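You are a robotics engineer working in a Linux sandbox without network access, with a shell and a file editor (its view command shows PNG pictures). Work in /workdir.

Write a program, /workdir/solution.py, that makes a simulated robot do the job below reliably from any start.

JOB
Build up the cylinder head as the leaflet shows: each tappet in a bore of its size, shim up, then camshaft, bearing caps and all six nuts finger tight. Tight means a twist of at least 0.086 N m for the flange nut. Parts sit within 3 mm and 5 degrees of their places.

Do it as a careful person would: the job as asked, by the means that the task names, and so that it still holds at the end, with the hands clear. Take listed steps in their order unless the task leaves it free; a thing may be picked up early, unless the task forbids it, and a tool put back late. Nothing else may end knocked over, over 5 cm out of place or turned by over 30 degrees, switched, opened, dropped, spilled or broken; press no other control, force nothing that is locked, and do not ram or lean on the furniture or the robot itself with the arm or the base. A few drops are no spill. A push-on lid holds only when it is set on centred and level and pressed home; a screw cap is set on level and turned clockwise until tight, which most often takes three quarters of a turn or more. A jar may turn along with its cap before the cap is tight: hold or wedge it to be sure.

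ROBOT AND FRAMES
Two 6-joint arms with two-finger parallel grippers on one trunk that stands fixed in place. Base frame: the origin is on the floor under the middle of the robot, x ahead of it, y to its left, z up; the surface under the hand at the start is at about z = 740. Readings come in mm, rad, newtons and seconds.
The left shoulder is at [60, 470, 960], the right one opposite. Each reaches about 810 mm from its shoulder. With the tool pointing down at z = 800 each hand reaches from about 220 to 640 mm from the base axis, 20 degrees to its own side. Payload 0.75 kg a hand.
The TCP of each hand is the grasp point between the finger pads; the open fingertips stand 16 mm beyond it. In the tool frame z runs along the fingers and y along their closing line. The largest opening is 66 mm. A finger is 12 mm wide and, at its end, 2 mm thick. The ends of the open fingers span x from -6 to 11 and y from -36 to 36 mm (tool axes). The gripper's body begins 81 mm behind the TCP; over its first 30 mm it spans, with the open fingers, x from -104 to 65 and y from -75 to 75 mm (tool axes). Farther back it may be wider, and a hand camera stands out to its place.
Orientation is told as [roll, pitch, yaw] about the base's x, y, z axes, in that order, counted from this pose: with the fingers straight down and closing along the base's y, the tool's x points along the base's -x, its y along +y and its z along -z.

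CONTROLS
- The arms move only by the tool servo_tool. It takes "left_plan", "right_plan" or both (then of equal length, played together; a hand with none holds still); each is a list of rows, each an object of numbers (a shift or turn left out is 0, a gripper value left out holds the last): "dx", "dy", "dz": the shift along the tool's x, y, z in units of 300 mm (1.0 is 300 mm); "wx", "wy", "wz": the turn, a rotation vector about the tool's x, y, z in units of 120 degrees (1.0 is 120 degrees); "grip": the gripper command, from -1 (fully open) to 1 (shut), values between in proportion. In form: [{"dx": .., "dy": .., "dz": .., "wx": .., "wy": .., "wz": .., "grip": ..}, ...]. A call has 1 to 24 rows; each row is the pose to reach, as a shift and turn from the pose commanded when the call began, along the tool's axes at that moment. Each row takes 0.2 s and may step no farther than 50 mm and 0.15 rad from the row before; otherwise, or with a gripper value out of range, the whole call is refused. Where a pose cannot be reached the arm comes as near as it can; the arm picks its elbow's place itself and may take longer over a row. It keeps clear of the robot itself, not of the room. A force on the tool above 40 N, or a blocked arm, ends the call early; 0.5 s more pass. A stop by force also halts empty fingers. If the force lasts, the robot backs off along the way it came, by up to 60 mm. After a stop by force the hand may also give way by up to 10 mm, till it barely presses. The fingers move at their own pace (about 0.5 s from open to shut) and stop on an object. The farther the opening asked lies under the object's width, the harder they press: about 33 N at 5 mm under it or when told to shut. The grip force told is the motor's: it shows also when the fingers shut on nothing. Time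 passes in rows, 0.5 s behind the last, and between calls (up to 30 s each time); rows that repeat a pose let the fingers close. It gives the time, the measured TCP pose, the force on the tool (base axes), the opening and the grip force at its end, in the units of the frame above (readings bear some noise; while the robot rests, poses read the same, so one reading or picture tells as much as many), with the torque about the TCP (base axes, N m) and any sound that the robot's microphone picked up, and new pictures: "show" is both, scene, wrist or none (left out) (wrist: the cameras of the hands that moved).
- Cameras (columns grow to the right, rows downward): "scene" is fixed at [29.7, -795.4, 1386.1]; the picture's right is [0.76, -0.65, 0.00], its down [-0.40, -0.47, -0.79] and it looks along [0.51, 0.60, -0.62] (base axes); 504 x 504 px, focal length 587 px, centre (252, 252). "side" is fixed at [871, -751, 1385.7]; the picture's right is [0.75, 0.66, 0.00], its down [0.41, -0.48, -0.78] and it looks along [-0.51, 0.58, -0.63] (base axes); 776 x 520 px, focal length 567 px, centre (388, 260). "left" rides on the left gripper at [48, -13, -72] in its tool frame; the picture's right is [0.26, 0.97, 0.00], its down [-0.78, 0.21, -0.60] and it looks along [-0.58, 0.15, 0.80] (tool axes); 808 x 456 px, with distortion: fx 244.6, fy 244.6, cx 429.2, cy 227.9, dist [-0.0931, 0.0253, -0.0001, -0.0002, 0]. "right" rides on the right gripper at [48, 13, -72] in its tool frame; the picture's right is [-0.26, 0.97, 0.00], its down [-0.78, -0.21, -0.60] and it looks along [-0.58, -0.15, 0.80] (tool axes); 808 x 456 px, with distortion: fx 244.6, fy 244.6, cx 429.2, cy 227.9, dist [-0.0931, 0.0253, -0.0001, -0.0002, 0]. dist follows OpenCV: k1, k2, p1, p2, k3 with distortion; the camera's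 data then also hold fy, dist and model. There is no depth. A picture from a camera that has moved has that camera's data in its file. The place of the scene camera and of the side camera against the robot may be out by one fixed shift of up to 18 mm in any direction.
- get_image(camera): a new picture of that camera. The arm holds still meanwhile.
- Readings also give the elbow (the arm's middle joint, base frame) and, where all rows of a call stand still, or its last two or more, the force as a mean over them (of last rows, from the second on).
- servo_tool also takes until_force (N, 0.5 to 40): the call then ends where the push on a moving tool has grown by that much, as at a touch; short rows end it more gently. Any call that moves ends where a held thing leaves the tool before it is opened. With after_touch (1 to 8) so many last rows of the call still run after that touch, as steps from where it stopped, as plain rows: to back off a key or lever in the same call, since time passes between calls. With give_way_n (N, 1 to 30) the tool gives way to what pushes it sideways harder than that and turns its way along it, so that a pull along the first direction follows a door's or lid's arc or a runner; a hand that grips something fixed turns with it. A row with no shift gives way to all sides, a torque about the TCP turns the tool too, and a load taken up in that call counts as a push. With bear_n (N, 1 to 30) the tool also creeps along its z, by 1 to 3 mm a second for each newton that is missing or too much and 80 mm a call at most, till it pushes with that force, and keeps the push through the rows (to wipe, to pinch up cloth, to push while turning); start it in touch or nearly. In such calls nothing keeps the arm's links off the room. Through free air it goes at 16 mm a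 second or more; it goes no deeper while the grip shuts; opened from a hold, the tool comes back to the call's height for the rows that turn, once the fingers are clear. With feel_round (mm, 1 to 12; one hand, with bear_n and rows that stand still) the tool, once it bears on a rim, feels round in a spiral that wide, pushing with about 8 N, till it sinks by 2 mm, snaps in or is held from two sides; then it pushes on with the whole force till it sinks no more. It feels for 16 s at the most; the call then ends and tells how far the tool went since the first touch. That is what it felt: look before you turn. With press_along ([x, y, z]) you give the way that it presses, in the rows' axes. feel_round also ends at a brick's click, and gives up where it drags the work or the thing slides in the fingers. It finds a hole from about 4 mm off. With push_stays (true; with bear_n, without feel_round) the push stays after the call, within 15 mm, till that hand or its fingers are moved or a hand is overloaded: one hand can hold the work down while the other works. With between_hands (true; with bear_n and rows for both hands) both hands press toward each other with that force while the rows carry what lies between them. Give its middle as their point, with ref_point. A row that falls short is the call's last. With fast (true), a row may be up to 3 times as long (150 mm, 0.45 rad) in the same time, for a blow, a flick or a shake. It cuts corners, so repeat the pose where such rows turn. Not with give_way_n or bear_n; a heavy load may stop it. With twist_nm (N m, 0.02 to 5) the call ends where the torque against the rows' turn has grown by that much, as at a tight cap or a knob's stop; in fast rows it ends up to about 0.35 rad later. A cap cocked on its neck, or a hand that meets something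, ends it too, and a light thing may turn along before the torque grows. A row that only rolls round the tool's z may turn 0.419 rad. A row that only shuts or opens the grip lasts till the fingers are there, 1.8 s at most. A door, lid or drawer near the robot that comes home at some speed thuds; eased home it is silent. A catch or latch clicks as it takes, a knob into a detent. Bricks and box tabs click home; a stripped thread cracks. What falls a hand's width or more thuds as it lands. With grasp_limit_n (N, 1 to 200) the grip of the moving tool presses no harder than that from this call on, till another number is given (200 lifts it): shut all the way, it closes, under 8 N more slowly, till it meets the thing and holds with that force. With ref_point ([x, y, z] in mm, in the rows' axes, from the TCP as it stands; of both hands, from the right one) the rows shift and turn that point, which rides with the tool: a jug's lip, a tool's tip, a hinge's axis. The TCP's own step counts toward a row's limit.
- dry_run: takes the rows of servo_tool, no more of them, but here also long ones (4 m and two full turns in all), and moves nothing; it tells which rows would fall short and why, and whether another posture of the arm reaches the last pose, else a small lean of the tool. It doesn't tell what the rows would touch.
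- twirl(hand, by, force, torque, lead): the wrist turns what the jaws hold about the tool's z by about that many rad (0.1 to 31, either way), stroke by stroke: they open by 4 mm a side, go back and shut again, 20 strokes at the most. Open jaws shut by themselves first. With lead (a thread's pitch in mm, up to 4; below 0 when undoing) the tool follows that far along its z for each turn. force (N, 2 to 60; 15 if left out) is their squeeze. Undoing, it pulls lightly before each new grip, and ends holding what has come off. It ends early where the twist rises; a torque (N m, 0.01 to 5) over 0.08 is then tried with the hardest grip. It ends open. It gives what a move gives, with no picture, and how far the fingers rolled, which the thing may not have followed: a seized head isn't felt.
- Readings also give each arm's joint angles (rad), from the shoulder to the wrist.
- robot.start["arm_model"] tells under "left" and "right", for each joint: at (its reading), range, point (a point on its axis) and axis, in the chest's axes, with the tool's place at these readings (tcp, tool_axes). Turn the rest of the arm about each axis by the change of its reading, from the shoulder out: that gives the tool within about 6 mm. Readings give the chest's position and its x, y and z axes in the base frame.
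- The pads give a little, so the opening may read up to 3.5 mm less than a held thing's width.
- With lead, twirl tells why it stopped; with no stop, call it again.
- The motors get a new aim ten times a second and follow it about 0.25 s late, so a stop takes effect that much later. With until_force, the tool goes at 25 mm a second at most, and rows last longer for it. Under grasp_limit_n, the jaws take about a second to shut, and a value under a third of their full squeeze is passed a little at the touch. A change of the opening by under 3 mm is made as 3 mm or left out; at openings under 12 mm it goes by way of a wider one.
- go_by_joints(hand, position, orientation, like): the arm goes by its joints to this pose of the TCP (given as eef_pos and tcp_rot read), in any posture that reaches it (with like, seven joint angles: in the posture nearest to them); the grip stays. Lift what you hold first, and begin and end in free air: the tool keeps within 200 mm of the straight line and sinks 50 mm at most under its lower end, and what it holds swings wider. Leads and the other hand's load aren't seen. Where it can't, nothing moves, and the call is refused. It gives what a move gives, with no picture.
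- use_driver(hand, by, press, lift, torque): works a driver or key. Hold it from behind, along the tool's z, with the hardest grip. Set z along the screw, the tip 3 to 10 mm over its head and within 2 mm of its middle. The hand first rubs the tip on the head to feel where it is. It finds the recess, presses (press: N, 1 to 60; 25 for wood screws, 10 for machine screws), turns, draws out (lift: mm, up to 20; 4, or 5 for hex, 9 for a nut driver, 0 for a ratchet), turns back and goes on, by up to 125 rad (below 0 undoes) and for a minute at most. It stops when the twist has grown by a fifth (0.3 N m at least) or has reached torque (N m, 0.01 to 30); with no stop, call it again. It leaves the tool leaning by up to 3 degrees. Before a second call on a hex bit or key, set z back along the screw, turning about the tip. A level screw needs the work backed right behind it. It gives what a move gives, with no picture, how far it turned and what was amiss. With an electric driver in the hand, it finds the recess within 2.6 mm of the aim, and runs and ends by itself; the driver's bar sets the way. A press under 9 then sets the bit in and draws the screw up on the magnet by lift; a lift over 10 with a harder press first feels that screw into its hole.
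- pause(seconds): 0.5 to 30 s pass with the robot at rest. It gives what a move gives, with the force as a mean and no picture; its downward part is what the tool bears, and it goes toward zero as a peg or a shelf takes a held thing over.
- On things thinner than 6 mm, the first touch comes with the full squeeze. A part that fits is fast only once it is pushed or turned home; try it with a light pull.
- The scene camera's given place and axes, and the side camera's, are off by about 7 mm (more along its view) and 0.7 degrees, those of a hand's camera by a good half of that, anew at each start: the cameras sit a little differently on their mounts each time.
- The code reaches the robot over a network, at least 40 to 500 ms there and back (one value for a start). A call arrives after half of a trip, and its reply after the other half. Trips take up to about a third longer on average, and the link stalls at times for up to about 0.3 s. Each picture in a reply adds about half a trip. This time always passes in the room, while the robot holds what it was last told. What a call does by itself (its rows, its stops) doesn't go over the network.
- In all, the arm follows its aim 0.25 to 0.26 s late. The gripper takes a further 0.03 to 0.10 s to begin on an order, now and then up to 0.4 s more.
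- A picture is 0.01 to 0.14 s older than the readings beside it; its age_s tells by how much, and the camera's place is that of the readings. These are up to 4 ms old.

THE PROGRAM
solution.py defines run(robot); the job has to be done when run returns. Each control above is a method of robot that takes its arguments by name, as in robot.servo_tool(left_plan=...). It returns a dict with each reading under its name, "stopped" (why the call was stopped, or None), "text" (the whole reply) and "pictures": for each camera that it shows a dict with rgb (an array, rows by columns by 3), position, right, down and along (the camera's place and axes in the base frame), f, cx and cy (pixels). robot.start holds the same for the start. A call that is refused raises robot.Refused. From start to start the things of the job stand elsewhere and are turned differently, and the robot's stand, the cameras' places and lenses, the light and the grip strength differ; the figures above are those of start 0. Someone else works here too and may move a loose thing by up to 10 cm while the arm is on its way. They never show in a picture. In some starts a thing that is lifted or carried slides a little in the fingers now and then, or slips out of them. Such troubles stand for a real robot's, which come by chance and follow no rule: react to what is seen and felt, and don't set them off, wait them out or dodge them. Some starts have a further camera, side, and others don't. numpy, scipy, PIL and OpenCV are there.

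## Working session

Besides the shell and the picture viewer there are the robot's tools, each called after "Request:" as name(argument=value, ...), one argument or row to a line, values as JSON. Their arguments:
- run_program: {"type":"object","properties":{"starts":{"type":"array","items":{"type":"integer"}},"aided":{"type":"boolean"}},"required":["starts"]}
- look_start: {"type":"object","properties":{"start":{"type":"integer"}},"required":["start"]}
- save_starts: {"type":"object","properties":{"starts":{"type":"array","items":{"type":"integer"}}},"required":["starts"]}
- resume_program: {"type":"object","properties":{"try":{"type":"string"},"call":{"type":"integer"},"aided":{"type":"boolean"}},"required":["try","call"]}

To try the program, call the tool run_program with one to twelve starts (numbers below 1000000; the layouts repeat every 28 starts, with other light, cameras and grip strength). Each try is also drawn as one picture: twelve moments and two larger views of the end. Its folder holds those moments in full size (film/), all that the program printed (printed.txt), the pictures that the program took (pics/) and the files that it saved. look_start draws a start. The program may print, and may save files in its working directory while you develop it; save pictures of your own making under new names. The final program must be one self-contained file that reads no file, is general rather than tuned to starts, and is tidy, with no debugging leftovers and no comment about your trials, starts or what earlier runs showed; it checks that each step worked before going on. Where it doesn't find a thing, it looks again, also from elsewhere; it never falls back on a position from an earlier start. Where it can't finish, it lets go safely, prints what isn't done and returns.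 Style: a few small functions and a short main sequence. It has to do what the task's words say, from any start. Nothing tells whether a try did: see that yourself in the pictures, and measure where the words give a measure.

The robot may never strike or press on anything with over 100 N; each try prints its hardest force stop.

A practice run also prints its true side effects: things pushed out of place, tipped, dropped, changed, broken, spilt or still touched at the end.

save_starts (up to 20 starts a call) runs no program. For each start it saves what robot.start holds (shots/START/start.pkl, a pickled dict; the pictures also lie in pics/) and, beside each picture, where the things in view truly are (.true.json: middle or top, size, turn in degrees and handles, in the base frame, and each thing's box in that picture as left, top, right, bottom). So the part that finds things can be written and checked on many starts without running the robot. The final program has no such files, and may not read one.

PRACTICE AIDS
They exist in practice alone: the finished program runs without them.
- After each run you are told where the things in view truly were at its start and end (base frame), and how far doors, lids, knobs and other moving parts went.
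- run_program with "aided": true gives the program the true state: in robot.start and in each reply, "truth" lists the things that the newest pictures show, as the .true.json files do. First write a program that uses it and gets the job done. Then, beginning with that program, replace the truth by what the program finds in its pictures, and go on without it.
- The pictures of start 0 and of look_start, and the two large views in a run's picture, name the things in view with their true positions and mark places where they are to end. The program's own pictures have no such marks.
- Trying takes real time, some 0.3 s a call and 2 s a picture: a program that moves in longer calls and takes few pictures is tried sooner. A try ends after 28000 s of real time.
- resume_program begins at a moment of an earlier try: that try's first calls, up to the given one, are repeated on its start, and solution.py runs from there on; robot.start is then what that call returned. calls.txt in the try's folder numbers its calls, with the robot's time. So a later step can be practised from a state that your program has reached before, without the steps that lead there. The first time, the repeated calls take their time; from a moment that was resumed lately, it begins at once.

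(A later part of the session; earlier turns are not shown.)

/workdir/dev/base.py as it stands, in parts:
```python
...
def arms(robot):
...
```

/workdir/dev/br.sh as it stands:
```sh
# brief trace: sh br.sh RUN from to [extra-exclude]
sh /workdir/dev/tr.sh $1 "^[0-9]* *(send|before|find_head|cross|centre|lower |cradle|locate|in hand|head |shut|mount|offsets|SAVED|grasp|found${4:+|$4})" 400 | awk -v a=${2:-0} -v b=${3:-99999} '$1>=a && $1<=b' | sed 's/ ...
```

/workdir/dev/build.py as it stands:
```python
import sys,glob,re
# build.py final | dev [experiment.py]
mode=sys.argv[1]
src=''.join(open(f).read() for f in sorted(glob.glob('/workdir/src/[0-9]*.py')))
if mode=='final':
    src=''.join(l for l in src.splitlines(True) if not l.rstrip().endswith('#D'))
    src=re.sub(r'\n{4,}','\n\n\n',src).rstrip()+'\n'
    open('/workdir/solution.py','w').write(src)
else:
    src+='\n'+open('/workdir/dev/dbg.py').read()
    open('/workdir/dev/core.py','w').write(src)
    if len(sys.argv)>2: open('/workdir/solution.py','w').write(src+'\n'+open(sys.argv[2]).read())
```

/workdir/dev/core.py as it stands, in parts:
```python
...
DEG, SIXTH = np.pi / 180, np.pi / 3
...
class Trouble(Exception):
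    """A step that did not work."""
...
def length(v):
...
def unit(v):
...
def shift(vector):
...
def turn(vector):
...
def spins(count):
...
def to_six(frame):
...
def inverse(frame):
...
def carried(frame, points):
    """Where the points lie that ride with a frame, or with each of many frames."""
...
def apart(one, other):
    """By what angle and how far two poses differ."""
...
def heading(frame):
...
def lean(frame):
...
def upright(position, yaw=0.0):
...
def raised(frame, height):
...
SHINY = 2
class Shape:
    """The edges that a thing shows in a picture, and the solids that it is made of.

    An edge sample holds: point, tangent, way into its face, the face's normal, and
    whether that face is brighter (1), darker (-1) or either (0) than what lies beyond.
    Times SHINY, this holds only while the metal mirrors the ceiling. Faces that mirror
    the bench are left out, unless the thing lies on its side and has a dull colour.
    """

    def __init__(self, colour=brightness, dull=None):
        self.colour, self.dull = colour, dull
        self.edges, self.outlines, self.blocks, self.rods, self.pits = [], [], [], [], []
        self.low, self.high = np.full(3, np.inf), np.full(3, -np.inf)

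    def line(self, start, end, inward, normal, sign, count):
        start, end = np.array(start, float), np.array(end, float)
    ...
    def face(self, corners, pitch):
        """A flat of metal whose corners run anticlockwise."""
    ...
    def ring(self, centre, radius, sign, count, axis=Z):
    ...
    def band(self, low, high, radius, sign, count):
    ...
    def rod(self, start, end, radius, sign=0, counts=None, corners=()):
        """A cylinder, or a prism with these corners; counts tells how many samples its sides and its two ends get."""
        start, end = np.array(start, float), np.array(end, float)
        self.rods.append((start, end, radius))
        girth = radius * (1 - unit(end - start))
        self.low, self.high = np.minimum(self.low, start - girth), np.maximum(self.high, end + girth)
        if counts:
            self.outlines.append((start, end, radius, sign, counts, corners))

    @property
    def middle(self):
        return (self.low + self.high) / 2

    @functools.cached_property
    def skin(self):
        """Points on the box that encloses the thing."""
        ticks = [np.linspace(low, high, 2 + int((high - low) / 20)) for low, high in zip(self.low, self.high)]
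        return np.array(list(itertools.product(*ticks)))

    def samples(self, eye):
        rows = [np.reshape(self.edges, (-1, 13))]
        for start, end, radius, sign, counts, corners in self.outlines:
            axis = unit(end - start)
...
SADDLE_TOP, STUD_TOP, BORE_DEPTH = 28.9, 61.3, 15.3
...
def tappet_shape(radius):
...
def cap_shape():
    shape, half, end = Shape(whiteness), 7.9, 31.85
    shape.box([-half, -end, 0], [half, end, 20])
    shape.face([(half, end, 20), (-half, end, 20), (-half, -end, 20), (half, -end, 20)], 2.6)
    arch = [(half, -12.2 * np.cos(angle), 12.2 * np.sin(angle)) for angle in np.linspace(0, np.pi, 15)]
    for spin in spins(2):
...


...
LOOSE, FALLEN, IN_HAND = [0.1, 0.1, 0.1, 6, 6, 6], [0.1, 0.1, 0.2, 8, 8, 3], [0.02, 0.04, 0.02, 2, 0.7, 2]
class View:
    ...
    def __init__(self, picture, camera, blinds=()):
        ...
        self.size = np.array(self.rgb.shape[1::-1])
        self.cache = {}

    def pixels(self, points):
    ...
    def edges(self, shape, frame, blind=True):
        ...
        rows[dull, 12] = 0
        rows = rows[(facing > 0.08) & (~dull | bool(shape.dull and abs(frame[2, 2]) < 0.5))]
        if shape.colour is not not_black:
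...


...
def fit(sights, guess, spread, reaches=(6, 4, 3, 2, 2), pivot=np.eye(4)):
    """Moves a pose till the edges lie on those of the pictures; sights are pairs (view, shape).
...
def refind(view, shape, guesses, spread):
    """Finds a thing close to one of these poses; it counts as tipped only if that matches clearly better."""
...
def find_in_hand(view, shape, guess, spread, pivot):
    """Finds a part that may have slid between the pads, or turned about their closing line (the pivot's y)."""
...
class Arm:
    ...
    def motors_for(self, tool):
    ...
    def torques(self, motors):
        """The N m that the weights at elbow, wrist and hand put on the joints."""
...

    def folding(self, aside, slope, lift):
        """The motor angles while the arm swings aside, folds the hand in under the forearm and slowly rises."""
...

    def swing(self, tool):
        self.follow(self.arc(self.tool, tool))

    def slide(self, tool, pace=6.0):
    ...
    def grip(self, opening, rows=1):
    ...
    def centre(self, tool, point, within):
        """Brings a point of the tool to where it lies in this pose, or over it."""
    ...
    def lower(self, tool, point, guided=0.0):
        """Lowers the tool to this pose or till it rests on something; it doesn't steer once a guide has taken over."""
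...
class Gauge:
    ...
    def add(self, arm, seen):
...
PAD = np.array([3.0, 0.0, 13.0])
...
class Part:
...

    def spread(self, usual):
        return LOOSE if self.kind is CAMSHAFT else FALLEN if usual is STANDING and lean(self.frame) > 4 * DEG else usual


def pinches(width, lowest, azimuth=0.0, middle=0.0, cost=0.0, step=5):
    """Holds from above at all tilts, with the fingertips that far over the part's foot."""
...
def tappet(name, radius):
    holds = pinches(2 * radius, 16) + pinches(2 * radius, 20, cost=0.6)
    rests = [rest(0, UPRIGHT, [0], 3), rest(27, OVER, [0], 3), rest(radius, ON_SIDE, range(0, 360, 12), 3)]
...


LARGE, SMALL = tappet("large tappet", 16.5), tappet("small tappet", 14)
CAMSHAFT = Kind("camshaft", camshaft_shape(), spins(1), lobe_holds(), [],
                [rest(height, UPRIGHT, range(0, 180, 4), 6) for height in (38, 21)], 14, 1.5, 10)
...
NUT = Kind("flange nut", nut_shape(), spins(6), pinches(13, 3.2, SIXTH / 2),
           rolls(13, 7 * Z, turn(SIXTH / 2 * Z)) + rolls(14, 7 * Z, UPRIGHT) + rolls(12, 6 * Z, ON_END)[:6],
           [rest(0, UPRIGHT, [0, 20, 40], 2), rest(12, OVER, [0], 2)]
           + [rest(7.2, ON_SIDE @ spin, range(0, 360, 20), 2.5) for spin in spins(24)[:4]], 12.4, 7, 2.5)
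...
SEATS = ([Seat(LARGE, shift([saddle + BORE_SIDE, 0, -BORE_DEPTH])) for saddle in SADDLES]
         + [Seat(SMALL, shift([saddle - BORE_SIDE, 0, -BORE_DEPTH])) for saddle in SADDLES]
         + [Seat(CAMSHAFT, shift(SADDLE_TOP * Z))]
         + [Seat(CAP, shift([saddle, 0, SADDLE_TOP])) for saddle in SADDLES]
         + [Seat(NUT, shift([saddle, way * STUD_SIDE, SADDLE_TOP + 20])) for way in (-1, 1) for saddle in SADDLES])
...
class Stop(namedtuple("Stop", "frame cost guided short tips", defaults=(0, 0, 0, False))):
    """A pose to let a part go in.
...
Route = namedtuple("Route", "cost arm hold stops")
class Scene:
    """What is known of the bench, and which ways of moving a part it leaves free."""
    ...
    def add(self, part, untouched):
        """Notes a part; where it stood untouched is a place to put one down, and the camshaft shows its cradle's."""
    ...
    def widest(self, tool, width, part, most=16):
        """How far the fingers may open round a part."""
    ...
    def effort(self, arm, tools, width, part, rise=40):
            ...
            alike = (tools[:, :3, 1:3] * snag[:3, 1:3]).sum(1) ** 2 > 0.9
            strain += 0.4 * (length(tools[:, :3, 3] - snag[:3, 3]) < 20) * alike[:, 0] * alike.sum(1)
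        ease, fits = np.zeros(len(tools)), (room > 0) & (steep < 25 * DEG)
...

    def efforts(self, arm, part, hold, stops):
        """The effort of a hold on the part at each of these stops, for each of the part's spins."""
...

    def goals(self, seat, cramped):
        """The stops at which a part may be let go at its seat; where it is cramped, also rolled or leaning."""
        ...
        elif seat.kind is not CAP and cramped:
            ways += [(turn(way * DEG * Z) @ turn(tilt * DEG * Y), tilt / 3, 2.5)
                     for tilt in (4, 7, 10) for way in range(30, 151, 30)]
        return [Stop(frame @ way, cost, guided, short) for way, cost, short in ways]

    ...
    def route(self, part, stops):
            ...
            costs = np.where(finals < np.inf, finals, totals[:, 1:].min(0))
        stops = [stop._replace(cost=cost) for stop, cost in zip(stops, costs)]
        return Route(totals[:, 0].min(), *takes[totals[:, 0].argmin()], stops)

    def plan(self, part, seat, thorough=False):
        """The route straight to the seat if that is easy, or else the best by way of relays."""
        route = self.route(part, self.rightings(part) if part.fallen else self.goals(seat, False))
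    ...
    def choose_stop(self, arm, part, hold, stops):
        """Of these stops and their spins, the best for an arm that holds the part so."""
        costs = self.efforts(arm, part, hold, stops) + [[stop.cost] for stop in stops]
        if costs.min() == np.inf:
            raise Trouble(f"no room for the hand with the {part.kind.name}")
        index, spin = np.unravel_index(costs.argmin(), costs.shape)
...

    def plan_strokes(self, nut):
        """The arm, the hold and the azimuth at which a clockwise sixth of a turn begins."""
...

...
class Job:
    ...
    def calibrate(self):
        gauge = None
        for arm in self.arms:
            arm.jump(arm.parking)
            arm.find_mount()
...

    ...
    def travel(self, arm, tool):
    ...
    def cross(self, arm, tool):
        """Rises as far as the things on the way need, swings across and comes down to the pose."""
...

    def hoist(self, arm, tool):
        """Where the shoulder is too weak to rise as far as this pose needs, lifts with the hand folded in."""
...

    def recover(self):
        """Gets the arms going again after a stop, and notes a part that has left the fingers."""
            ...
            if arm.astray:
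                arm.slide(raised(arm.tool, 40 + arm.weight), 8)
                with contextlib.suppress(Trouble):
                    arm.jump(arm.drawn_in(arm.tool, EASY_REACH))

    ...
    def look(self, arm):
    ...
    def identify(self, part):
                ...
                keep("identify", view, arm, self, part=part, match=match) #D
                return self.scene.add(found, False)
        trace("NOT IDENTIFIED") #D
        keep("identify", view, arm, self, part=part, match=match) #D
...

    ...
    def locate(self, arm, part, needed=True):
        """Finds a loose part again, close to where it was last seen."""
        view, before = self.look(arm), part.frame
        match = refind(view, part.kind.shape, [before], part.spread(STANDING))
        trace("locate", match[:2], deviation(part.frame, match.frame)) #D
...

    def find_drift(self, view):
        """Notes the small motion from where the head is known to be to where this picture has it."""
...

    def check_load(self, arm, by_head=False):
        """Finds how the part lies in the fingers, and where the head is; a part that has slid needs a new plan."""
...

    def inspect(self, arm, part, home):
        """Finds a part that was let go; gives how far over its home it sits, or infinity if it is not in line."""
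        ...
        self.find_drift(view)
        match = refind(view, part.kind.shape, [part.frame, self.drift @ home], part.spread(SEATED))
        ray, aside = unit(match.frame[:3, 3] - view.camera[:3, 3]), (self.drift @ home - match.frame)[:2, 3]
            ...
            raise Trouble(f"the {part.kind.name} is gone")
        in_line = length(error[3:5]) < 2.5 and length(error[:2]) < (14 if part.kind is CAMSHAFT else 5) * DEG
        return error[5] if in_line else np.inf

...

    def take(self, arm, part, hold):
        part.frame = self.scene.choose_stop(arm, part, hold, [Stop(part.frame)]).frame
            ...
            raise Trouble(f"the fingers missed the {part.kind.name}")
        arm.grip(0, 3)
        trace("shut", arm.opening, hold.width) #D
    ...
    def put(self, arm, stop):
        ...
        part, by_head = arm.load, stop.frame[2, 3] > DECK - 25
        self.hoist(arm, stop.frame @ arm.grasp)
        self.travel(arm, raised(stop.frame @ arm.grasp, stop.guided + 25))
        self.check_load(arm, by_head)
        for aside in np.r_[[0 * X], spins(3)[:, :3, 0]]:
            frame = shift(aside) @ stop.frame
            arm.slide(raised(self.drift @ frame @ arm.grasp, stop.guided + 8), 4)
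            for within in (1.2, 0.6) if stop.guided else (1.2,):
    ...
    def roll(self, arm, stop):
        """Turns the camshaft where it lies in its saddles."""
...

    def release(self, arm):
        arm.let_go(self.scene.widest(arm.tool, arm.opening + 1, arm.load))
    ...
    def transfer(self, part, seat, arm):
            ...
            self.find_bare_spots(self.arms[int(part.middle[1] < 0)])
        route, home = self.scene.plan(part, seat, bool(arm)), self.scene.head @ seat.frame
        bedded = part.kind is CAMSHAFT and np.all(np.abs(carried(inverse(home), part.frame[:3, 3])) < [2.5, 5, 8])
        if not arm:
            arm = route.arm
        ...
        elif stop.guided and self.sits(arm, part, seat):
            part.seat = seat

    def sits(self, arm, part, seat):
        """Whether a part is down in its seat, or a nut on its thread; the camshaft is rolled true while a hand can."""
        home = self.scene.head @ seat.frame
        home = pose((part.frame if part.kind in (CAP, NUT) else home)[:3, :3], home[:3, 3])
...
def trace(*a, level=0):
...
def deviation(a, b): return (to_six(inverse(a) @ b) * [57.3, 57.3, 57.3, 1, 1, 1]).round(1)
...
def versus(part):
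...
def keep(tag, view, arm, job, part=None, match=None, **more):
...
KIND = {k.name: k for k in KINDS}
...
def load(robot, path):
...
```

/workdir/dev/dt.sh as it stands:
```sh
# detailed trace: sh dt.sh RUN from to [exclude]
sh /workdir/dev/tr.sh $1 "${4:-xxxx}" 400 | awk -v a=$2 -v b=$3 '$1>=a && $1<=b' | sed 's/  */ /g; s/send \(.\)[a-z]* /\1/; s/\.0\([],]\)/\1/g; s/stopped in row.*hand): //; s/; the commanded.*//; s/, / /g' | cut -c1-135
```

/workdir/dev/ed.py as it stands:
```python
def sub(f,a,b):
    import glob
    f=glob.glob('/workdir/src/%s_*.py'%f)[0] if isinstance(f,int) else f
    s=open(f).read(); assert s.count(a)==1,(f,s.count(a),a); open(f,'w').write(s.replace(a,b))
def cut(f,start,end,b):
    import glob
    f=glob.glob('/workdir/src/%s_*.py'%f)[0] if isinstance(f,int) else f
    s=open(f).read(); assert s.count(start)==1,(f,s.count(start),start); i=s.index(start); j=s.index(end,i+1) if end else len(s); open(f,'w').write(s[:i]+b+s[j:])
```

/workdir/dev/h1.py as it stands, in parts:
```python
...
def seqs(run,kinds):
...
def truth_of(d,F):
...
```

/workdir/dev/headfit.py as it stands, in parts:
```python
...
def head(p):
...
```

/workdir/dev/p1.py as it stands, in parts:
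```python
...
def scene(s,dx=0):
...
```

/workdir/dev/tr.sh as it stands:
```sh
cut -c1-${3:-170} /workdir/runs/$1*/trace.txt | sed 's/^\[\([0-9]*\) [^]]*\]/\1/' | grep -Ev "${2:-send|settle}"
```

```bash
cd /workdir && cat > tmp/e.py <<'E'
from ed import *
sub(3,'''bool(shape.dull and abs(frame[2, 2]) < 0.5))]''','''bool(getattr(shape,'always',0) or shape.dull and abs(frame[2, 2]) < 0.5))]''')
E
dev/py ../tmp/e.py; python3 dev/build.py dev; cat > dev/h2.py <<'E'
from h1 import *
import pickle,os,glob
def true_pos(v,t):
    d=v.info;H=d['head'];th=np.array([round(H[0,3]/50)*50,round((H[1,3]+10)/50)*50-10,814.])
    j=Job.__new__(Job);j.scene=Scene([],H);j.drift=np.eye(4);j.find_drift(v);j.find_drift(v)
    return carried(j.drift@H@inverse(upright(th,90*DEG)),np.array(t['centre'],float)),not np.allclose(j.drift,np.eye(4)) and t['centre'][2]>815
def data(name):
    f='/tmp/store/hand_%s.pkl'%name
    if os.path.exists(f): return pickle.load(open(f,'rb'))
    D=[]
    for run in sorted(glob.glob('/tmp/store/035*')+glob.glob('/tmp/store/028*')):
        for seq in seqs(os.path.basename(run),[k for k in KIND if name in k]):
            S=[]
            for v in seq[:6]:
                d=v.info;t=truth_of(d,d['frame'])
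                if not t: continue
                v.blinds=[b for b in v.blinds if not np.allclose(b[1],d['guess'])]
                p,ok=true_pos(v,t);v.cache={};v.info={k:d[k] for k in('call','tool','guess','kind')};S.append((v,p,ok,t['tilt']))
            D.append((run[-2:],S))
    pickle.dump(D,open(f,'wb'));return D
def test(D,name,shape=None,need=lambda m:m.share>.3,verbose=0,finder=None):
    E=[]
    for run,S in D:
        g=inverse(S[0][0].info['guess'])@S[0][0].info['tool'];tl=round(np.degrees(np.arctan2(g[2,0],-g[2,2])))
        for v,p,ok,tilt in S:
            d=v.info;K=KIND[d['kind']];sh=shape or K.shape
            m=(finder or find_in_hand)(v,sh,d['tool']@inverse(g),IN_HAND,g@shift(PAD));v.cache={}
            if need(m): g=inverse(m.frame)@d['tool']
            F=d['tool']@inverse(g);e=carried(F,sh.middle)-p
            E.append((int(run),d['call'],-tl,ok,m.count,m.share,abs(np.degrees(lean(F))-tilt),length(e[:2])*ok,e[2]*ok))
    E=np.array(E);k=E[:,3]>0
    print(name,'n',len(E),'count min %d share min %.2f/%.2f'%(E[:,4].min(),E[~k,5].min(),E[k,5].min()),'lean err %.2f max %.1f'%(E[:,6].mean(),E[:,6].max()),'xy %.2f max %.1f'%(E[k,7].mean(),E[k,7].max()))
    if verbose: print(E[(E[:,6]>3)|(E[:,7]>1.8)])
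if __name__=='__main__':
    D=data('cap');test(D,'old',verbose=1)
    for dull in (None,shade):
        S=cap_shape();S.always=1;S.dull=dull;test(D,'always',S,verbose=1)
E
dev/py h2.py
```

```text
old n 178 count min 24 share min 0.66/0.49 lean err 0.47 max 8.9 xy 0.93 max 3.8
[[ 32.   546.    50.     1.    42.     0.64   0.67   1.92   0.41]
 [ 32.   548.    50.     1.    42.     0.64   0.53   1.88   0.46]
 [ 32.   551.    50.     1.    42.     0.64   0.07   2.13   0.71]
 [ 40.   536.    50.     1.    44.     0.64   0.59   2.22   1.39]
 [ 40.   538.    50.     1.    43.     0.62   0.27   2.5    0.28]
 [ 40.   561.    50.     1.    24.     0.83   8.86   1.41  -5.71]
 [ 47.   565.    20.     1.    33.     0.77   0.52   2.01   1.35]
 [ 49.   497.    35.     1.    63.     0.94   0.26   1.82   0.87]
 [ 49.   499.    35.     1.    64.     0.96   0.31   2.13   0.17]
 [ 60.   471.    50.     1.    42.     0.62   0.56   3.77   1.01]
 [ 60.   473.    50.     1.    27.     0.71   0.09   3.62   1.21]
 [ 60.   474.    50.     1.    27.     0.73   0.08   3.77   1.23]
 [ 60.   510.    50.     1.    33.     0.49   0.5    3.63   0.17]
 [ 60.   512.    50.     1.    33.     0.49   0.51   3.81   0.73]]
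always n 178 count min 60 share min 0.68/0.63 lean err 0.47 max 1.9 xy 0.68 max 2.8
[[ 32.   546.    50.     1.    77.     0.68   0.72   2.41  -0.21]
 [ 60.   471.    50.     1.    94.     0.75   0.24   2.26   0.05]
 [ 60.   473.    50.     1.    82.     0.67   0.27   2.61   0.27]
 [ 60.   474.    50.     1.    82.     0.68   0.     2.71   0.21]
 [ 60.   512.    50.     1.    70.     0.63   0.99   2.76   0.07]]
always n 178 count min 61 share min 0.72/0.61 lean err 0.48 max 1.9 xy 0.65 max 3.0
[[ 32.   546.    50.     1.    79.     0.69   0.66   2.62  -0.25]
 [ 40.   534.    50.     1.    89.     0.76   0.51   1.95  -0.07]
 [ 60.   471.    50.     1.    94.     0.75   0.29   2.62   0.02]
 [ 60.   473.    50.     1.    82.     0.68   0.05   2.86   0.22]
 [ 60.   474.    50.     1.    75.     0.66   0.29   2.96   0.17]
 [ 60.   512.    50.     1.    68.     0.61   1.16   2.95   0.04]]
```

```bash
cd /workdir && cat > tmp/a.py <<'E'
from h2 import *
for name,mk in (('large',lambda:tappet_shape(16.5)),('small',lambda:tappet_shape(14)),('nut',nut_shape)):
    D=data(name);test(D,name+' old',verbose=0)
    S=mk();S.always=1;test(D,'always',S,verbose=name=='nut')
E
dev/py ../tmp/a.py;  sh dev/dt.sh 035_start77 660 668 "send|cross|centre|lower |head"; sh dev/dt.sh 035_start77 715 735 "send|cross|centre|lower |head"; dev/py sheet.py 035_start77 "(667,730,1218)" 5 30
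```

```text
660 fine 13.5 [0.08 -0.04 0.21]
663 inspect (44 0.94) [0.1 0.5 -12.3 0 -0.1 0.6] TRUE [623 -52 868] yaw -48.0 tilt 0 off [3.6 2.4 0.1]
663 SAVED seat10 663
663 PLAN flange nut [493.7 -226.6 741.7] right 3.03 tilt 10 
667 locate (72 0.86) [0 -0 -14.6 -2 -0.1 2.3]
667 TROUBLE the flange nut has turned
668 PLAN flange nut [492.2 -227.9 743.9] right 2.68 tilt 55 
728 in hand (42 0.64) [0 1.8 -0 0.3 0.3 -1.1] w 12.2 lean 0.66 TRUE [618 36 882] yaw -51.0 tilt 2 off [11.3 7.2 -1.8]
728 lowered [0.3 -0.4 -0.1 1.6 -0.2 5.9]
730 in hand (41 0.52) [0 1 0.1 -3.6 -0 6] w 12.2 lean 0.59 TRUE [618 35 891] yaw -51.0 tilt 2 off [10.7 7.6 -1.3]
730 TROUBLE the flange nut has slid in the fingers
731 PLAN flange nut [622.3 37.7 884.6] left 1.86 tilt -40 
731 STOP relay [467.1 -54 751] lean 0.0 0 hand 53.66 54.03
735 in hand (49 0.61) [0 -0.3 0.1 -0 0 -0.1] w 12.2 lean 0.42 TRUE [463 -54 785] yaw -100.0 tilt 2 off [ 5. -0.1 -0.8]Traceback (most recent call last):
  File "/workdir/dev/../tmp/a.py", line 1, in <module>
    from h2 import *
  File "/workdir/dev/h2.py", line 1, in <module>
    from h1 import *
  File "/workdir/tmp/h1.py", line 15, in <module>
    c=[fit(sights,F,[.002,.002,.05,20,20,1],(6,4,3,2,2)) for v,_ in sights for m,F in sweep(v,HEAD,H0[:3,3],45,3,np.arange(84,97,3)*DEG,1.5,120)[:4]]
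                                                                                      ~~~~~^^^^^^^^^^^^^^^^^^^^^^^^^^^^^^^^^^^^^^^^^^^^^^^^^^^^^
TypeError: sweep() takes 7 positional arguments but 8 were given
```

```bash
cd /workdir && mv tmp/h1.py tmp/old_h1.py; dev/py ../tmp/a.py
```

```text
Still running in the background as job /tmp/bash_jobs.1000/b477ef232bb9 (pid 8036).
```

View /workdir/tmp/z.png

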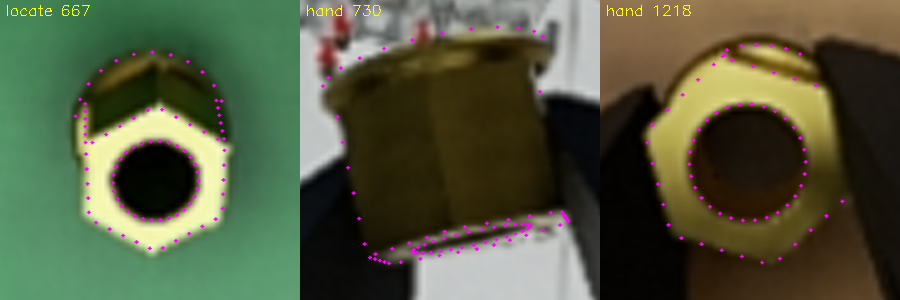

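```bash
cat /tmp/bash_jobs.1000/b477ef232bb9/stdout /tmp/bash_jobs.1000/b477ef232bb9/stderr; free -m; ls -la /tmp/store/*.pkl; ps aux | grep a.py | head -2; cd /workdir; sh dev/br.sh 035_start57 320 420
```

```text
               total        used        free      shared  buff/cache   available
Mem:            3984        1355        1907          13         963        2629
Swap:              0           0           0
-rw-r--r-- 1 agent agent    381626 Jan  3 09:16 /tmp/store/f5.pkl
-rw-r--r-- 1 agent agent 200523364 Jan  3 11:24 /tmp/store/hand_cap.pkl
-rw-r--r-- 1 agent agent 285995876 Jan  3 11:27 /tmp/store/hand_large.pkl
-rw-r--r-- 1 agent agent 253381108 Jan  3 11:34 /tmp/store/hand_nut.pkl
-rw-r--r-- 1 agent agent 355722652 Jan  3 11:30 /tmp/store/hand_small.pkl
-rw-r--r-- 1 agent agent    871162 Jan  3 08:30 /tmp/store/log030.pkl
-rw-r--r-- 1 agent agent    545687 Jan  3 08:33 /tmp/store/log031.pkl
-rw-r--r-- 1 agent agent  79642543 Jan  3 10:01 /tmp/store/lying.pkl
-rw-r--r-- 1 agent agent     11482 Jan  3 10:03 /tmp/store/lyingL.pkl
-rw-r--r-- 1 agent agent     11482 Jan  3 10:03 /tmp/store/lyingL0.pkl
-rw-r--r-- 1 agent agent 155790227 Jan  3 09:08 /tmp/store/nuts.pkl
agent     8066  0.0  0.0   4320  2660 ?        S    11:36   0:00 grep a.py
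328 lowered [-0 0.9 -0.1 -1.5 -0.7 0.5]
330 PLAN small tappet [364.2 16.8 811.7] right 1.13 tilt 15 
343 STOP seat [396.9 -42.2 803.7] lean 0.0 0 hand 14.58 15.0
356 lowered [0.3 -0.3 0.4 0.7 -0.2 0.9]
359 inspect (73, 1.0) [0.1 -0.8 -0 1 0.3 -0.4] T[400, -44, 811] 0
359 PLAN camshaft [542.9 -166.6 758.7] right 7.33 tilt -170 
374 STOP seat [397.1 -108.1 841.4] lean 70.0 5 hand 12.95 50.73
375 TROUBLE no room to lift the camshaft
376 PLAN camshaft [556.9 -152 857.8] right 7.25 tilt -180 
376 STOP seat [397.1 -108.1 841.4] lean 70.0 5 hand 13.29 50.73
379 !! stopped the force on the tool passed its limit at 40 N (the readings are from after the stop)
379 TROUBLE the force on the tool passed its limit at 40 N (the readings are from after the stop)
381 !! reach ['right hand out of reach, approached as far as the arm can']
382 PLAN camshaft [412.3 -471.8 825.1] right 7.28 tilt -180 
382 STOP seat [397.1 -108.1 841.4] lean 70.0 5 hand 67.11 50.73
385 !! stopped the force on the tool passed its limit at 40 N (the readings are from after the stop)
385 TROUBLE the force on the tool passed its limit at 40 N (the readings are from after the stop)
387 !! reach ['right hand out of reach, approached as far as the arm can']
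388 PLAN camshaft [302.1 -701.3 866.7] right 7.3 tilt -180 
388 STOP seat [397.1 -108.1 841.4] lean 70.0 5 hand 67.29 50.73
397 !! stopped the force on the tool passed its limit at 50 N (the readings are from after the stop)
397 TROUBLE the force on the tool passed its limit at 50 N (the readings are from after the stop)
400 PLAN camshaft [455.9 -1.4 926.8] left 5.25 tilt 30 
400 STOP seat [397.1 -108.1 841.4] lean 70.0 5 hand 52.63 50.73
401 TROUBLE no room to lift the camshaft
402 PLAN camshaft [461.9 10.5 976.7] left 5.52 tilt 35 
402 STOP seat [397.1 -108.1 841.4] lean 70.0 5 hand 52.67 50.73
403 TROUBLE no room to lift the camshaft
404 PLAN camshaft [463.7 15.2 1027.8] left 5.77 tilt 20 
404 STOP seat [397.1 -108.1 841.4] lean 70.0 5 hand 52.74 50.73
405 TROUBLE no room to lift the camshaft
406 PLAN camshaft [463.2 14.8 1079.3] left 6.14 tilt -43 
406 STOP seat [397.1 -108.1 841.4] lean 70.0 5 hand 52.84 50.73
411 !! reach ['right hand out of reach, approached as far as the arm can']
412 !! stopped the held thing left the tool
412 !! sound ['heard: thud']
412 TROUBLE the held thing left the tool
413 LOST camshaft [413.7 -197 994.6] T[454, -544, 780] 122
```

```bash
cat /tmp/bash_jobs.1000/b477ef232bb9/stdout | cut -c1-150 | head -40; cd /workdir; cat > dev/p9.py <<'E'
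from p1 import *
for s in map(int,sys.argv[1:]) if sys.argv[1:] else range(28):
    S=scene(s);part=next(p for p in S.parts if p.kind is CAMSHAFT);seat=SEATS[6];o=''
    S.parts=[p for p in S.parts if p.kind not in(LARGE,SMALL)]+[Part(x.kind,S.head@x.frame) for x in SEATS[:6]]
    if s in(1,4): S.cradle=None
    for k in range(5):
        c,arm,h,stops=S.plan(part,seat);p=part.frame@h.tool
        st=S.choose_stop(arm,part,h,stops);q=st.frame@h.tool;arm.weight=13;a,b=arm.motors_for(p),arm.motors_for(q)
        o+=' | %s c%.1f q2 %.2f>%.2f T%.0f>%.0f hand %d>%d roll %d%s'%(arm.side[0],c,a[1],b[1],arm.torques(a)[1],arm.torques(b)[1],*(180-np.degrees(lean(f)) for f in(p,q)),np.degrees(to_six(inverse(S.head)@st.frame)[0]),'' if st.guided else ' relay');arm.weight=0
        part.frame=raised(st.frame,-1.5*bool(st.guided))
        if st.guided and lean(st.frame)<.02: break
    print(s,o,flush=True)
E
dev/py p9.py
```

```text
large old n 254 count min 39 share min 0.57/0.60 lean err 0.46 max 2.4 xy 0.42 max 1.1
always n 254 count min 46 share min 0.61/0.59 lean err 0.66 max 4.8 xy 0.67 max 2.1
small old n 316 count min 46 share min 0.63/0.66 lean err 0.64 max 2.4 xy 0.47 max 1.2
always n 316 count min 60 share min 0.63/0.59 lean err 0.75 max 5.8 xy 0.64 max 2.4
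nut old n 225 count min 25 share min 0.44/0.38 lean err 1.01 max 3.3 xy 1.17 max 8.1
always n 225 count min 57 share min 0.59/0.55 lean err 1.01 max 3.0 xy 1.02 max 3.0
[[  32.    942.    -10.      1.     91.      0.65    3.01    0.92    1.17]
 [  40.    773.     45.      1.    105.      0.66    0.63    2.76   -0.13]
 [  40.    775.     45.      1.    103.      0.65    0.87    2.93    0.1 ]
 [  40.    776.     45.      1.    102.      0.64    0.89    2.96    0.09]
 [  40.    796.     45.      1.    117.      0.72    0.76    2.2    -0.13]
 [  40.    837.     45.      1.    144.      0.77    0.05    2.5    -0.07]
 [  40.    876.     45.      1.    121.      0.76    0.12    2.39    0.13]
 [  40.    878.     45.      1.    114.      0.72    0.67    2.71   -0.01]
 [  40.    880.     45.      1.    117.      0.69    1.01    2.38    0.19]
 [  40.    889.     45.      1.    118.      0.68    0.02    2.09   -0.55]
 [  40.    944.     45.      1.    115.      0.72    0.59    2.12   -0.42]
 [  40.    946.     45.      1.    120.      0.74    1.35    2.83    0.12]
 [  40.    948.     45.      1.    116.      0.71    0.02    2.21   -0.01]
 [  40.    950.     45.      1.    120.      0.73    0.77    1.9     0.04]
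 [  40.    961.     45.      1.    112.      0.68    0.94    1.99   -0.28]
 [  40.    965.     45.      1.    115.      0.7     1.72    2.55   -0.3 ]
 [  62.   1112.     35.      1.    125.      0.67    1.23    2.19   -0.7 ]
 [  62.   1118.     35.      1.    125.      0.68    0.03    1.99    0.43]
 [  63.    660.     35.      1.    123.      0.8     0.76    1.82    0.62]
 [  63.    662.     35.      1.    136.      0.89    0.85    2.14    0.23]
 [  77.    598.     39.      1.    114.      0.74    0.31    1.83    0.65]
 [  77.    599.     39.      1.    115.      0.75    0.29    1.86    0.38]
 [  77.    610.     39.      1.    129.      0.85    1.2     1.81   -0.1 ]
 [  77.    688.     55.      1.    113.      0.63    2.07    2.84    0.45]
 [  77.    690.     55.      1.    108.      0.6     0.3     1.96    0.31]
 [  77.    692.     55.      1.     99.      0.55    1.35    2.19    0.32]
 [  77.    766.     39.      1.    106.      0.68    0.33    2.09   -0.06]
 [  77.    772.     39.      1.    118.      0.78    0.81    2.13   -0.3 ]
 [  77.    899.     25.      1.    111.      0.83    0.42    1.88   -0.32]
 [  77.    901.     25.      1.    109.      0.81    0.76    2.19   -0.51]
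 [  77.    916.     25.      1.    115.      0.85    1.43    1.86   -0.5 ]
 [  77.    918.     25.      1.    114.      0.85    0.16    2.01   -0.77]
 [  77.   1108.     45.      1.    135.      0.8     0.69    2.03   -0.22]
 [  77.   1110.     45.      1.    131.      0.79    0.34    2.27   -0.33]]
0  | r c1.2 q2 0.53>0.64 T13>15 hand 19>19 roll 0
1  | r c7.5 q2 0.98>0.52 T17>13 hand 6>50 roll 80 | r c5.0 q2 0.78>0.53 T15>14 hand 10>40 roll 29 | r c1.2 q2 0.77>0.56 T15>14 hand 9>19 roll 0
2  | r c4.9 q2 0.74>0.86 T14>17 hand 22>9 roll -20 | l c4.7 q2 0.85>1.09 T17>18 hand 35>39 roll 0
3  | r c1.3 q2 0.52>0.76 T12>16 hand 19>19 roll 0
4  | r c5.6 q2 0.68>0.95 T13>17 hand 16>14 roll -29 | l c3.3 q2 0.69>1.00 T16>17 hand 26>31 roll 0
5  | r c1.5 q2 0.53>0.80 T13>16 hand 11>11 roll 0
6  | r c1.9 q2 0.67>0.92 T15>18 hand 24>24 roll 0
7  | l c1.3 q2 0.66>0.81 T14>17 hand 20>19 roll 0
8  | r c2.0 q2 0.55>0.87 T13>18 hand 31>31 roll 0
9  | r c2.5 q2 0.64>0.91 T13>16 hand 24>24 roll 0
10  | l c1.5 q2 0.59>0.80 T14>17 hand 14>14 roll 0
11  | r c2.0 q2 0.63>0.88 T14>18 hand 31>31 roll 0
12  | l c5.2 q2 0.72>1.10 T15>19 hand 33>33 roll 0
13  | r c1.9 q2 0.56>0.92 T13>18 hand 24>24 roll 0
14  | r c2.0 q2 0.68>0.88 T15>18 hand 31>31 roll 0
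15  | l c1.3 q2 0.68>0.82 T14>17 hand 19>19 roll 0
16  | r c1.5 q2 0.54>0.81 T13>17 hand 22>22 roll 0
17  | l c1.6 q2 0.67>0.86 T15>17 hand 22>22 roll 0
18  | l c2.1 q2 0.78>0.94 T16>18 hand 31>31 roll 0
19  | r c4.9 q2 0.72>0.85 T14>17 hand 22>9 roll -20 | l c5.4 q2 0.86>1.09 T17>18 hand 35>39 roll 0
20  | r c1.2 q2 0.61>0.76 T14>16 hand 19>19 roll 0
21  | l c2.3 q2 0.80>0.90 T16>18 hand 33>33 roll 0
22  | r c2.5 q2 0.61>0.91 T13>16 hand 24>24 roll 0
23  | r c3.1 q2 0.63>1.00 T14>19 hand 33>33 roll 0
24  | r c2.1 q2 0.50>0.83 T11>15 hand 22>22 roll 0
25  | l c4.0 q2 0.73>1.02 T16>19 hand 35>35 roll 0
26  | r c4.9 q2 0.68>0.86 T14>17 hand 22>9 roll -20 | l c4.7 q2 0.85>1.09 T17>18 hand 35>39 roll 0
27  | l c3.4 q2 0.73>1.01 T16>19 hand 35>35 roll 0
```

```bash
cd /workdir && cat > tmp/a.py <<'E'
from p1 import *
for s,i in ((11,0),(11,1),(23,0),(12,0),(12,5),(21,5),(6,0)):
    S=scene(s);seat=SEATS[i];part=Part(seat.kind,S.head@seat.frame);w=seat.kind.holds[0].width;r=[]
    for low,h in ((20,10.5),(20,12),(22,12)):
      o=''
      for tilt in (0,4,7,10):
        st=[Stop(raised(part.frame,h)@turn(way*DEG*Z)@turn(tilt*DEG*Y)) for way in range(0,360,30)[:12 if tilt else 1]]
        E=np.min([S.efforts(a,part,hd,st).min(1) for a in S.arms for hd in pinches(w,low)],0)
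        o+=' %.1f@%d'%(E.min(),30*E.argmin()) if E.min()<9 else ' -'
      r.append(o)
    print(s,i,' |'.join(r))
E
dev/py ../tmp/a.py; for s in 67 68 77 62; do grep "STOP seat" runs/035_start$s/trace.txt | grep -v "lean 0.0" | cut -c1-100; done
cat > tmp/b.py <<'E'
from h2 import *
def nut(R=7.7,T=1.6,C=7.5,B=7.9,H=4.08,dull=whiteness,colour=warmth):
    shape, corners = Shape(colour, dull), C * spins(6)[:, :3, 1]
    shape.rod(0 * Z, T * Z, R, 1, (0, 12, 0))
    shape.rod(1.7 * Z, 12 * Z, 6.5, 1, (6, 0, 0), corners)
    shape.face(7.5/C*corners + 12 * Z, 1.5)
    shape.ring(0 * Z, 7.5, SHINY, 24, -Z)
    shape.band(0, 0.9, B, SHINY, 42)
    for height, axis in ((0, -Z), (12, Z)):
        shape.ring(height * Z, H, -SHINY, 30, axis)
    for one, other in zip(np.roll(corners, 1, 0), corners):
        shape.face([one + 1.8 * Z, other + 1.8 * Z, other + 12 * Z, one + 12 * Z], 1.1)
    shape.always=1
    return shape
D=data('nut');V=[]
for run,S in D:
    for v,p,ok,tilt in S:
        if ok and tilt<3: V.append((v,upright(p-6*Z,heading(v.info['guess'])),int(run)))
def t(name,sh):
    E=[]
    for v,G,run in V:
        m=fit([(v,sh)],G,[.02,.02,.02,5,5,5],(4,3,2,2,2));los=unit(G[:3,3]+6*Z-v.camera[:3,3]);e=m.frame[:3,3]-G[:3,3]
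        E.append((np.degrees(np.arccos(-los[2])),e@los,m.share))
    E=np.array(E);print(name,' | '.join('n%d %.1f+-%.1f %.2f'%(k.sum(),E[k,1].mean(),E[k,1].std(),E[k,2].mean()) for a,b in((0,30),(30,50),(50,65),(65,99)) for k in[(E[:,0]>=a)&(E[:,0]<b)]))
for a in ('nut()','nut(C=7.3)','nut(B=7.6,R=7.5)','nut(B=7.6,R=7.5,C=7.3)','nut(dull=warmth)','nut(dull=shade)'): t(a,eval(a))
E
dev/py ../tmp/b.py
```

```text
11 0  - 1.6@60 0.1@60 0.1@90 | - 1.8@60 0.1@90 0.1@90 | 2.3@0 0.9@90 0.1@90 0.1@90
11 1  - - 2.4@30 1.0@30 | - - 1.6@60 0.5@60 | - 3.0@30 1.2@60 0.2@60
23 0  - - 2.4@30 0.7@30 | - - 1.6@60 0.5@60 | - 2.9@30 1.3@60 0.1@60
12 0  - - 2.4@30 1.1@60 | - 3.2@150 1.6@60 0.6@60 | - 2.3@60 1.3@60 0.2@60
12 5  1.4@0 1.1@150 0.3@120 0.3@120 | 1.2@0 0.9@150 0.3@120 0.2@150 | 1.1@0 0.8@150 0.2@120 0.1@90
21 5  - 1.0@150 0.4@120 0.2@150 | - 0.9@150 0.4@120 0.1@120 | 2.0@0 0.8@150 0.1@150 0.1@150
6 0  2.6@0 0.3@60 0.1@60 0.1@90 | 1.4@0 0.2@60 0.1@60 0.1@90 | 0.8@0 0.1@90 0.1@90 0.1@90
[98 265s c133] STOP seat [596.1 -181.4 805.1] lean 10.0 2.5 hand 20.05 25.8
[172 441s c198] STOP seat [597.1 -89.4 805.1] lean 10.0 2.5 hand 24.73 22.55
[232 607s c292] STOP seat [597.1 -89.4 805.1] lean 10.0 2.5 hand 19.26 26.81
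[58 146s c61] STOP seat [599.7 -72.2 804.6] lean 7.0 2.5 hand 54.61 58.19
[317 618s c177] STOP seat [603.9 108.2 805.3] lean 4.0 2.5 hand 29.68 29.89
[114 373s c246] STOP seat [553.3 -119.1 804.9] lean 4.0 2.5 hand 4.89 6.67
nut() n48 -1.5+-0.9 0.78 | n42 -0.3+-0.6 0.82 | n35 0.8+-0.9 0.79 | n38 1.5+-1.0 0.71
nut(C=7.3) n48 -1.9+-0.8 0.78 | n42 -0.4+-0.6 0.82 | n35 0.6+-1.0 0.77 | n38 0.9+-1.2 0.70
nut(B=7.6,R=7.5) n48 -2.3+-0.8 0.77 | n42 -1.4+-0.5 0.81 | n35 -0.3+-1.1 0.78 | n38 0.9+-1.2 0.72
nut(B=7.6,R=7.5,C=7.3) n48 -2.6+-0.8 0.78 | n42 -1.5+-0.5 0.80 | n35 -0.4+-1.1 0.77 | n38 0.3+-1.3 0.71
nut(dull=warmth) n48 -1.2+-1.0 0.73 | n42 -0.3+-0.5 0.82 | n35 0.7+-1.1 0.75 | n38 1.1+-1.3 0.68
nut(dull=shade) n48 -1.7+-0.8 0.78 | n42 -0.6+-0.6 0.84 | n35 0.3+-0.9 0.80 | n38 1.0+-0.9 0.75
```

```bash
cd /workdir && cat > tmp/e.py <<'E'
from ed import *
# vision
sub(3,'''        rows = rows[(facing > 0.08) & (~dull | bool(getattr(shape,'always',0) or shape.dull and abs(frame[2, 2]) < 0.5))]
''','''        keen = shape.dull and (self.of_load or shape.dull is not shape.colour and abs(frame[2, 2]) < 0.5)
        rows = rows[(facing > 0.08) & (~dull | bool(keen))]
''')
sub(3,'''        self.cache = {}
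''','''        self.cache, self.of_load = {}, False
''')
sub(2,'''Faces that mirror
    the bench are left out, unless the thing lies on its side and has a dull colour.
''','''Faces that mirror
    the bench are sought in the dull colour, if at all: in the hand, or on brass that lies on its side.
''')
sub(2,'''Shape(whiteness), 7.9''','''Shape(whiteness, whiteness), 7.9''')
# arm
cut(4,'''    def folding(''','''    def swing(''','')
sub(5,'''pinches(2 * radius, 20, cost=0.6)''','''pinches(2 * radius, 21, cost=0.6)''')
sub(5,'''    def spread(self, usual):''','''    @property
    def guesses(self):
        """Where it may be by now; the camshaft may have rolled."""
        return [self.frame @ turn(roll * DEG * X) for roll in range(0, 360, 20 if self.kind is CAMSHAFT else 360)]

    def spread(self, usual):''')
# plan
sub(6,'''(length(tools[:, :3, 3] - snag[:3, 3]) < 20)''','''(length((tools[:, :3, 3] - snag[:3, 3]) / [20, 20, 70]) < 1)''')
sub(6,'''            ways += [(turn(way * DEG * Z) @ turn(tilt * DEG * Y), tilt / 3, 2.5)
                     for tilt in (4, 7, 10) for way''','''            ways += [(upright(3 * Z, way * DEG) @ turn(tilt * DEG * Y), 0.6 + tilt / 3, 1)
                     for tilt in (3, 6, 9) for way''')
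sub(6,'''        return [Stop(frame @ way, cost, guided, short) for''','''        return [Stop(frame @ way, cost, guided - way[2, 3], short) for''')
sub(6,'''    def goals(self''','''    def bedded(self, part):
        """Whether this is the camshaft and it lies in its saddles, however it is rolled."""
        offset = carried(inverse(self.head), part.frame[:3, 3]) - SADDLE_TOP * Z
        return part.kind is CAMSHAFT and bool(np.all(np.abs(offset) < [2.5, 5, 9]))

    def heaves(self, arm, part, hold, stops):
        """What it costs that the shoulder would have to rise with the camshaft on the way to each stop."""
        if part.kind is not CAMSHAFT or self.bedded(part):
            return np.zeros(len(stops))
        lifts = arm.motors_for(np.array([part.frame] + [stop.frame for stop in stops]) @ hold.tool)[:, 1]
        return 60 * np.maximum(lifts[0] - lifts[1:], 0)

    def goals(self''')
sub(6,'''        stops = [stop._replace(cost=cost) for stop, cost in zip(stops, costs)]
        return Route(totals[:, 0].min(), *takes[totals[:, 0].argmin()], stops)
''','''        stops = [stop._replace(cost=cost) for stop, cost in zip(stops, costs)]
        firsts = [effort[0] + hold.cost + 1 + (effort[1:] + costs + self.heaves(arm, part, hold, stops)).min()
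                  for effort, (arm, hold) in zip(efforts, takes)]
        return Route(min(firsts), *takes[np.argmin(firsts)], stops)
''')
sub(6,'''+ [[stop.cost] for stop in stops]
''','''+ [[stop.cost] for stop in stops]
        costs += self.heaves(arm, part, hold, stops)[:, None]
''')
sub(6,'''    def plan_strokes(''','''    def plan_touch(self, part):
        """The arm, and its pose with the shut fingers just over the high side of a part."""
        top = carried(part.frame, part.kind.shape.high[2] * Z + 7 * unit(part.frame[2, :3] * [1, 1, 0]))
        tools = np.concatenate([shift(top) @ spins(36) @ hold.tool for hold in pinches(0, 0)])
        costs = np.array([self.effort(arm, tools, 0, part) - lean(tools) for arm in self.arms])
        if costs.min() == np.inf:
            raise Trouble(f"the {part.kind.name} is out of reach")
        return self.arms[costs.min(1).argmin()], tools[costs.min(0).argmin()]

    def plan_strokes(''')
# job
cut(7,'''    def hoist(''','''    def recover(''','')
sub(7,'''        self.hoist(arm, stop.frame @ arm.grasp)
''','')
sub(7,'''        for arm in self.arms:
            if arm.load and arm.opening''','''        stopped = any(arm.astray for arm in self.arms)
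        for arm in self.arms:
            if arm.load and arm.opening''')
sub(7,'''                arm.slide(raised(arm.tool, 40 + arm.weight), 8)
                with''','''                arm.slide(raised(arm.tool, 40 + arm.weight), 8)
            if stopped:
                with''')
sub(7,'''                return self.scene.add(found, False)
''','''                self.empty_spots = [spot for spot in self.empty_spots if length(spot - found.middle) > 15]
                return self.scene.add(found, False)
''')
sub(7,'''refind(view, part.kind.shape, [before], part''','''refind(view, part.kind.shape, part.guesses, part''')
sub(7,'''[part.frame, self.drift @ home], part''','''[*part.guesses, self.drift @ home], part''')
cut(7,'''    def check_load(''','''    def inspect(''','''    def find_load(self, arm, by_head):
        """Finds how the part lies in the fingers, and where the head is."""
        part, view = arm.load, self.look(arm)
        if by_head:
            self.find_drift(view)
        view.of_load = True
        match = find_in_hand(view, part.kind.shape, part.frame, part.spread(IN_HAND), arm.grasp @ shift(PAD))
        trace("in hand", match[:2], deviation(arm.hold.tool @ shift(PAD), inverse(match.frame) @ arm.tool @ shift(PAD)), "w", arm.opening, "lean", np.degrees(lean(match.frame)), versus(part)) #D
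        keep("hand", view, arm, self, part=part, match=match) #D
        if match.share > 0.3 and match.count > 30 and not part.rolled:
            part.frame, arm.grasp = match.frame, inverse(match.frame) @ arm.tool

    def check_load(self, arm, by_head=False):
        """A part that has slid in the fingers needs a new plan."""
        self.find_load(arm, by_head)
        if np.any(apart(arm.hold.tool @ shift(PAD), arm.grasp @ shift(PAD)) > [7 * DEG, 4]):
            arm.hold = arm.hold._replace(tool=arm.grasp)
            raise Trouble(f"the {arm.load.kind.name} has slid in the fingers")

''')
sub(7,'''(14 if part.kind is CAMSHAFT else 5) * DEG''','''(14 if part.kind in (CAMSHAFT, NUT) else 5) * DEG''')
cut(7,'''    def take(''','''        arm.grip(0, 3)''','''    def reach_for(self, arm, part, hold):
        """Brings the open fingers round a part; gives by how much the pads miss their place on it."""
        above = raised(part.frame @ hold.tool, 45)
        arm.grip(self.scene.widest(above, hold.width, part, 28))
        self.travel(arm, above)
        self.locate(arm, part)
        arm.grip(self.scene.widest(part.frame @ hold.tool, hold.width, part, 8 if part.fallen else 16))
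        arm.slide(raised(part.frame @ hold.tool, 10))
        self.locate(arm, part)
        for _ in range(2):
            arm.centre(part.frame @ hold.tool, PAD, 1.0)
            arm.lower(part.frame @ hold.tool, PAD)
            arm.centre(raised(part.frame @ hold.tool, -1), PAD, 1.5)
            self.locate(arm, part, needed=False)
            error = to_six(shift(-PAD) @ inverse(arm.tool) @ part.frame @ hold.tool @ shift(PAD))
            trace("grasp error", error * [57, 57, 57, 1, 1, 1], versus(part)) #D
            if length(error[3:]) < 3.5:
                return error
        raise Trouble(f"the fingers missed the {part.kind.name}")

    def take(self, arm, part, hold):
        part.frame = self.scene.choose_stop(arm, part, hold, [Stop(part.frame)]).frame
        error = self.reach_for(arm, part, hold)
''')
sub(7,'''        for aside in np.r_[[0 * X], spins(3)[:, :3, 0]]:
            frame = shift(aside) @ stop.frame
''','''        across = unit((stop.frame @ arm.grasp)[:3, 1] * [1, 1, 0])
        for ahead, aside in ((0, 0), (1.8, 0.5), (-1.8, 0.5), (0, -1.3), (3.5, 0), (-3.5, 0)):
            frame = shift(ahead * np.cross(across, Z) + aside * across) @ stop.frame
''')
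sub(7,'''            self.check_load(arm, by_head)
            trace("lowered"''','''            self.find_load(arm, by_head)
            trace("lowered"''')
sub(7,'''    def release(self, arm):''','''    def press(self, part):
        """Pushes with shut fingers on a part that has jammed in its seat."""
        arm, tool = self.scene.plan_touch(part)
        arm.grip(0)
        self.travel(arm, raised(tool, 25))
        self.find_drift(self.look(arm))
        arm.slide(raised(self.drift @ tool, 6))
        arm.lower(raised(self.drift @ tool, -5), PAD)
        arm.slide(raised(arm.tool, 50))
        arm.grip(self.scene.widest(arm.tool, 0, part, 48))
        return arm

    def release(self, arm):''')
sub(7,'''        route, home = self.scene.plan(part, seat, bool(arm)), self.scene.head @ seat.frame
        bedded = part.kind is CAMSHAFT and np.all(np.abs(carried(inverse(home), part.frame[:3, 3])) < [2.5, 5, 8])
''','''        route, bedded = self.scene.plan(part, seat, bool(arm)), self.scene.bedded(part)
''')
sub(7,'''            part.seat = seat

    def sits''','''            part.seat = seat
        elif stop.guided and self.scene.jammed(part, seat) and self.sits(self.press(part), part, seat):
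            part.seat = seat

    def sits''')
sub(6,'''    def bedded(self, part):''','''    def jammed(self, part, seat):
        """Whether a tappet or cap that is not down has at least entered its guide."""
        offset = carried(inverse(self.head @ seat.frame), part.frame[:3, 3])
        return part.kind not in (CAMSHAFT, NUT) and length(offset[:2]) < 3 and offset[2] < part.kind.entry - 2

    def bedded(self, part):''')
E
dev/py ../tmp/e.py; python3 dev/build.py dev; dev/py p9.py 1 2 4 12; N=6 dev/py p1.py 11 12 21 23 6
```

```text
1  | r c9.2 q2 0.82>0.82 T16>16 hand 20>20 roll 125 relay | r c9.2 q2 0.82>0.82 T16>16 hand 20>20 roll 125 relay | r c9.2 q2 0.82>0.82 T16>16 hand 20>20 roll 125 relay | r c9.2 q2 0.82>0.82 T16>16 hand 20>20 roll 125 relay | r c9.2 q2 0.82>0.82 T16>16 hand 20>20 roll 125 relay
2  | r c4.9 q2 0.74>0.86 T14>17 hand 22>9 roll -20 | l c4.7 q2 0.85>1.09 T17>18 hand 35>39 roll 0
4  | r c5.6 q2 0.68>0.95 T13>17 hand 16>14 roll -29 | l c3.3 q2 0.69>1.00 T16>17 hand 26>31 roll 0
12  | l c5.2 q2 0.72>1.10 T15>19 hand 33>33 roll 0
11 [ 600. -110.] l50dr-20dr10/6 l50dr25(1.5)/9 l-40 l50dr-20 l50dr-20 l50dr-30 209s
12 [600. -10.] l55(inf)/3 l-35 l-25 l-25dr-40 l-25dr-40 l30(2.8)/3 79s
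21 [600.  40.] l50 l-30 l-20 l-35dr-30 l-35dr45(0.8) l25(inf)/3 78s
Still running in the background as job /tmp/bash_jobs.1000/5e137aee5ef5 (pid 8148).
```

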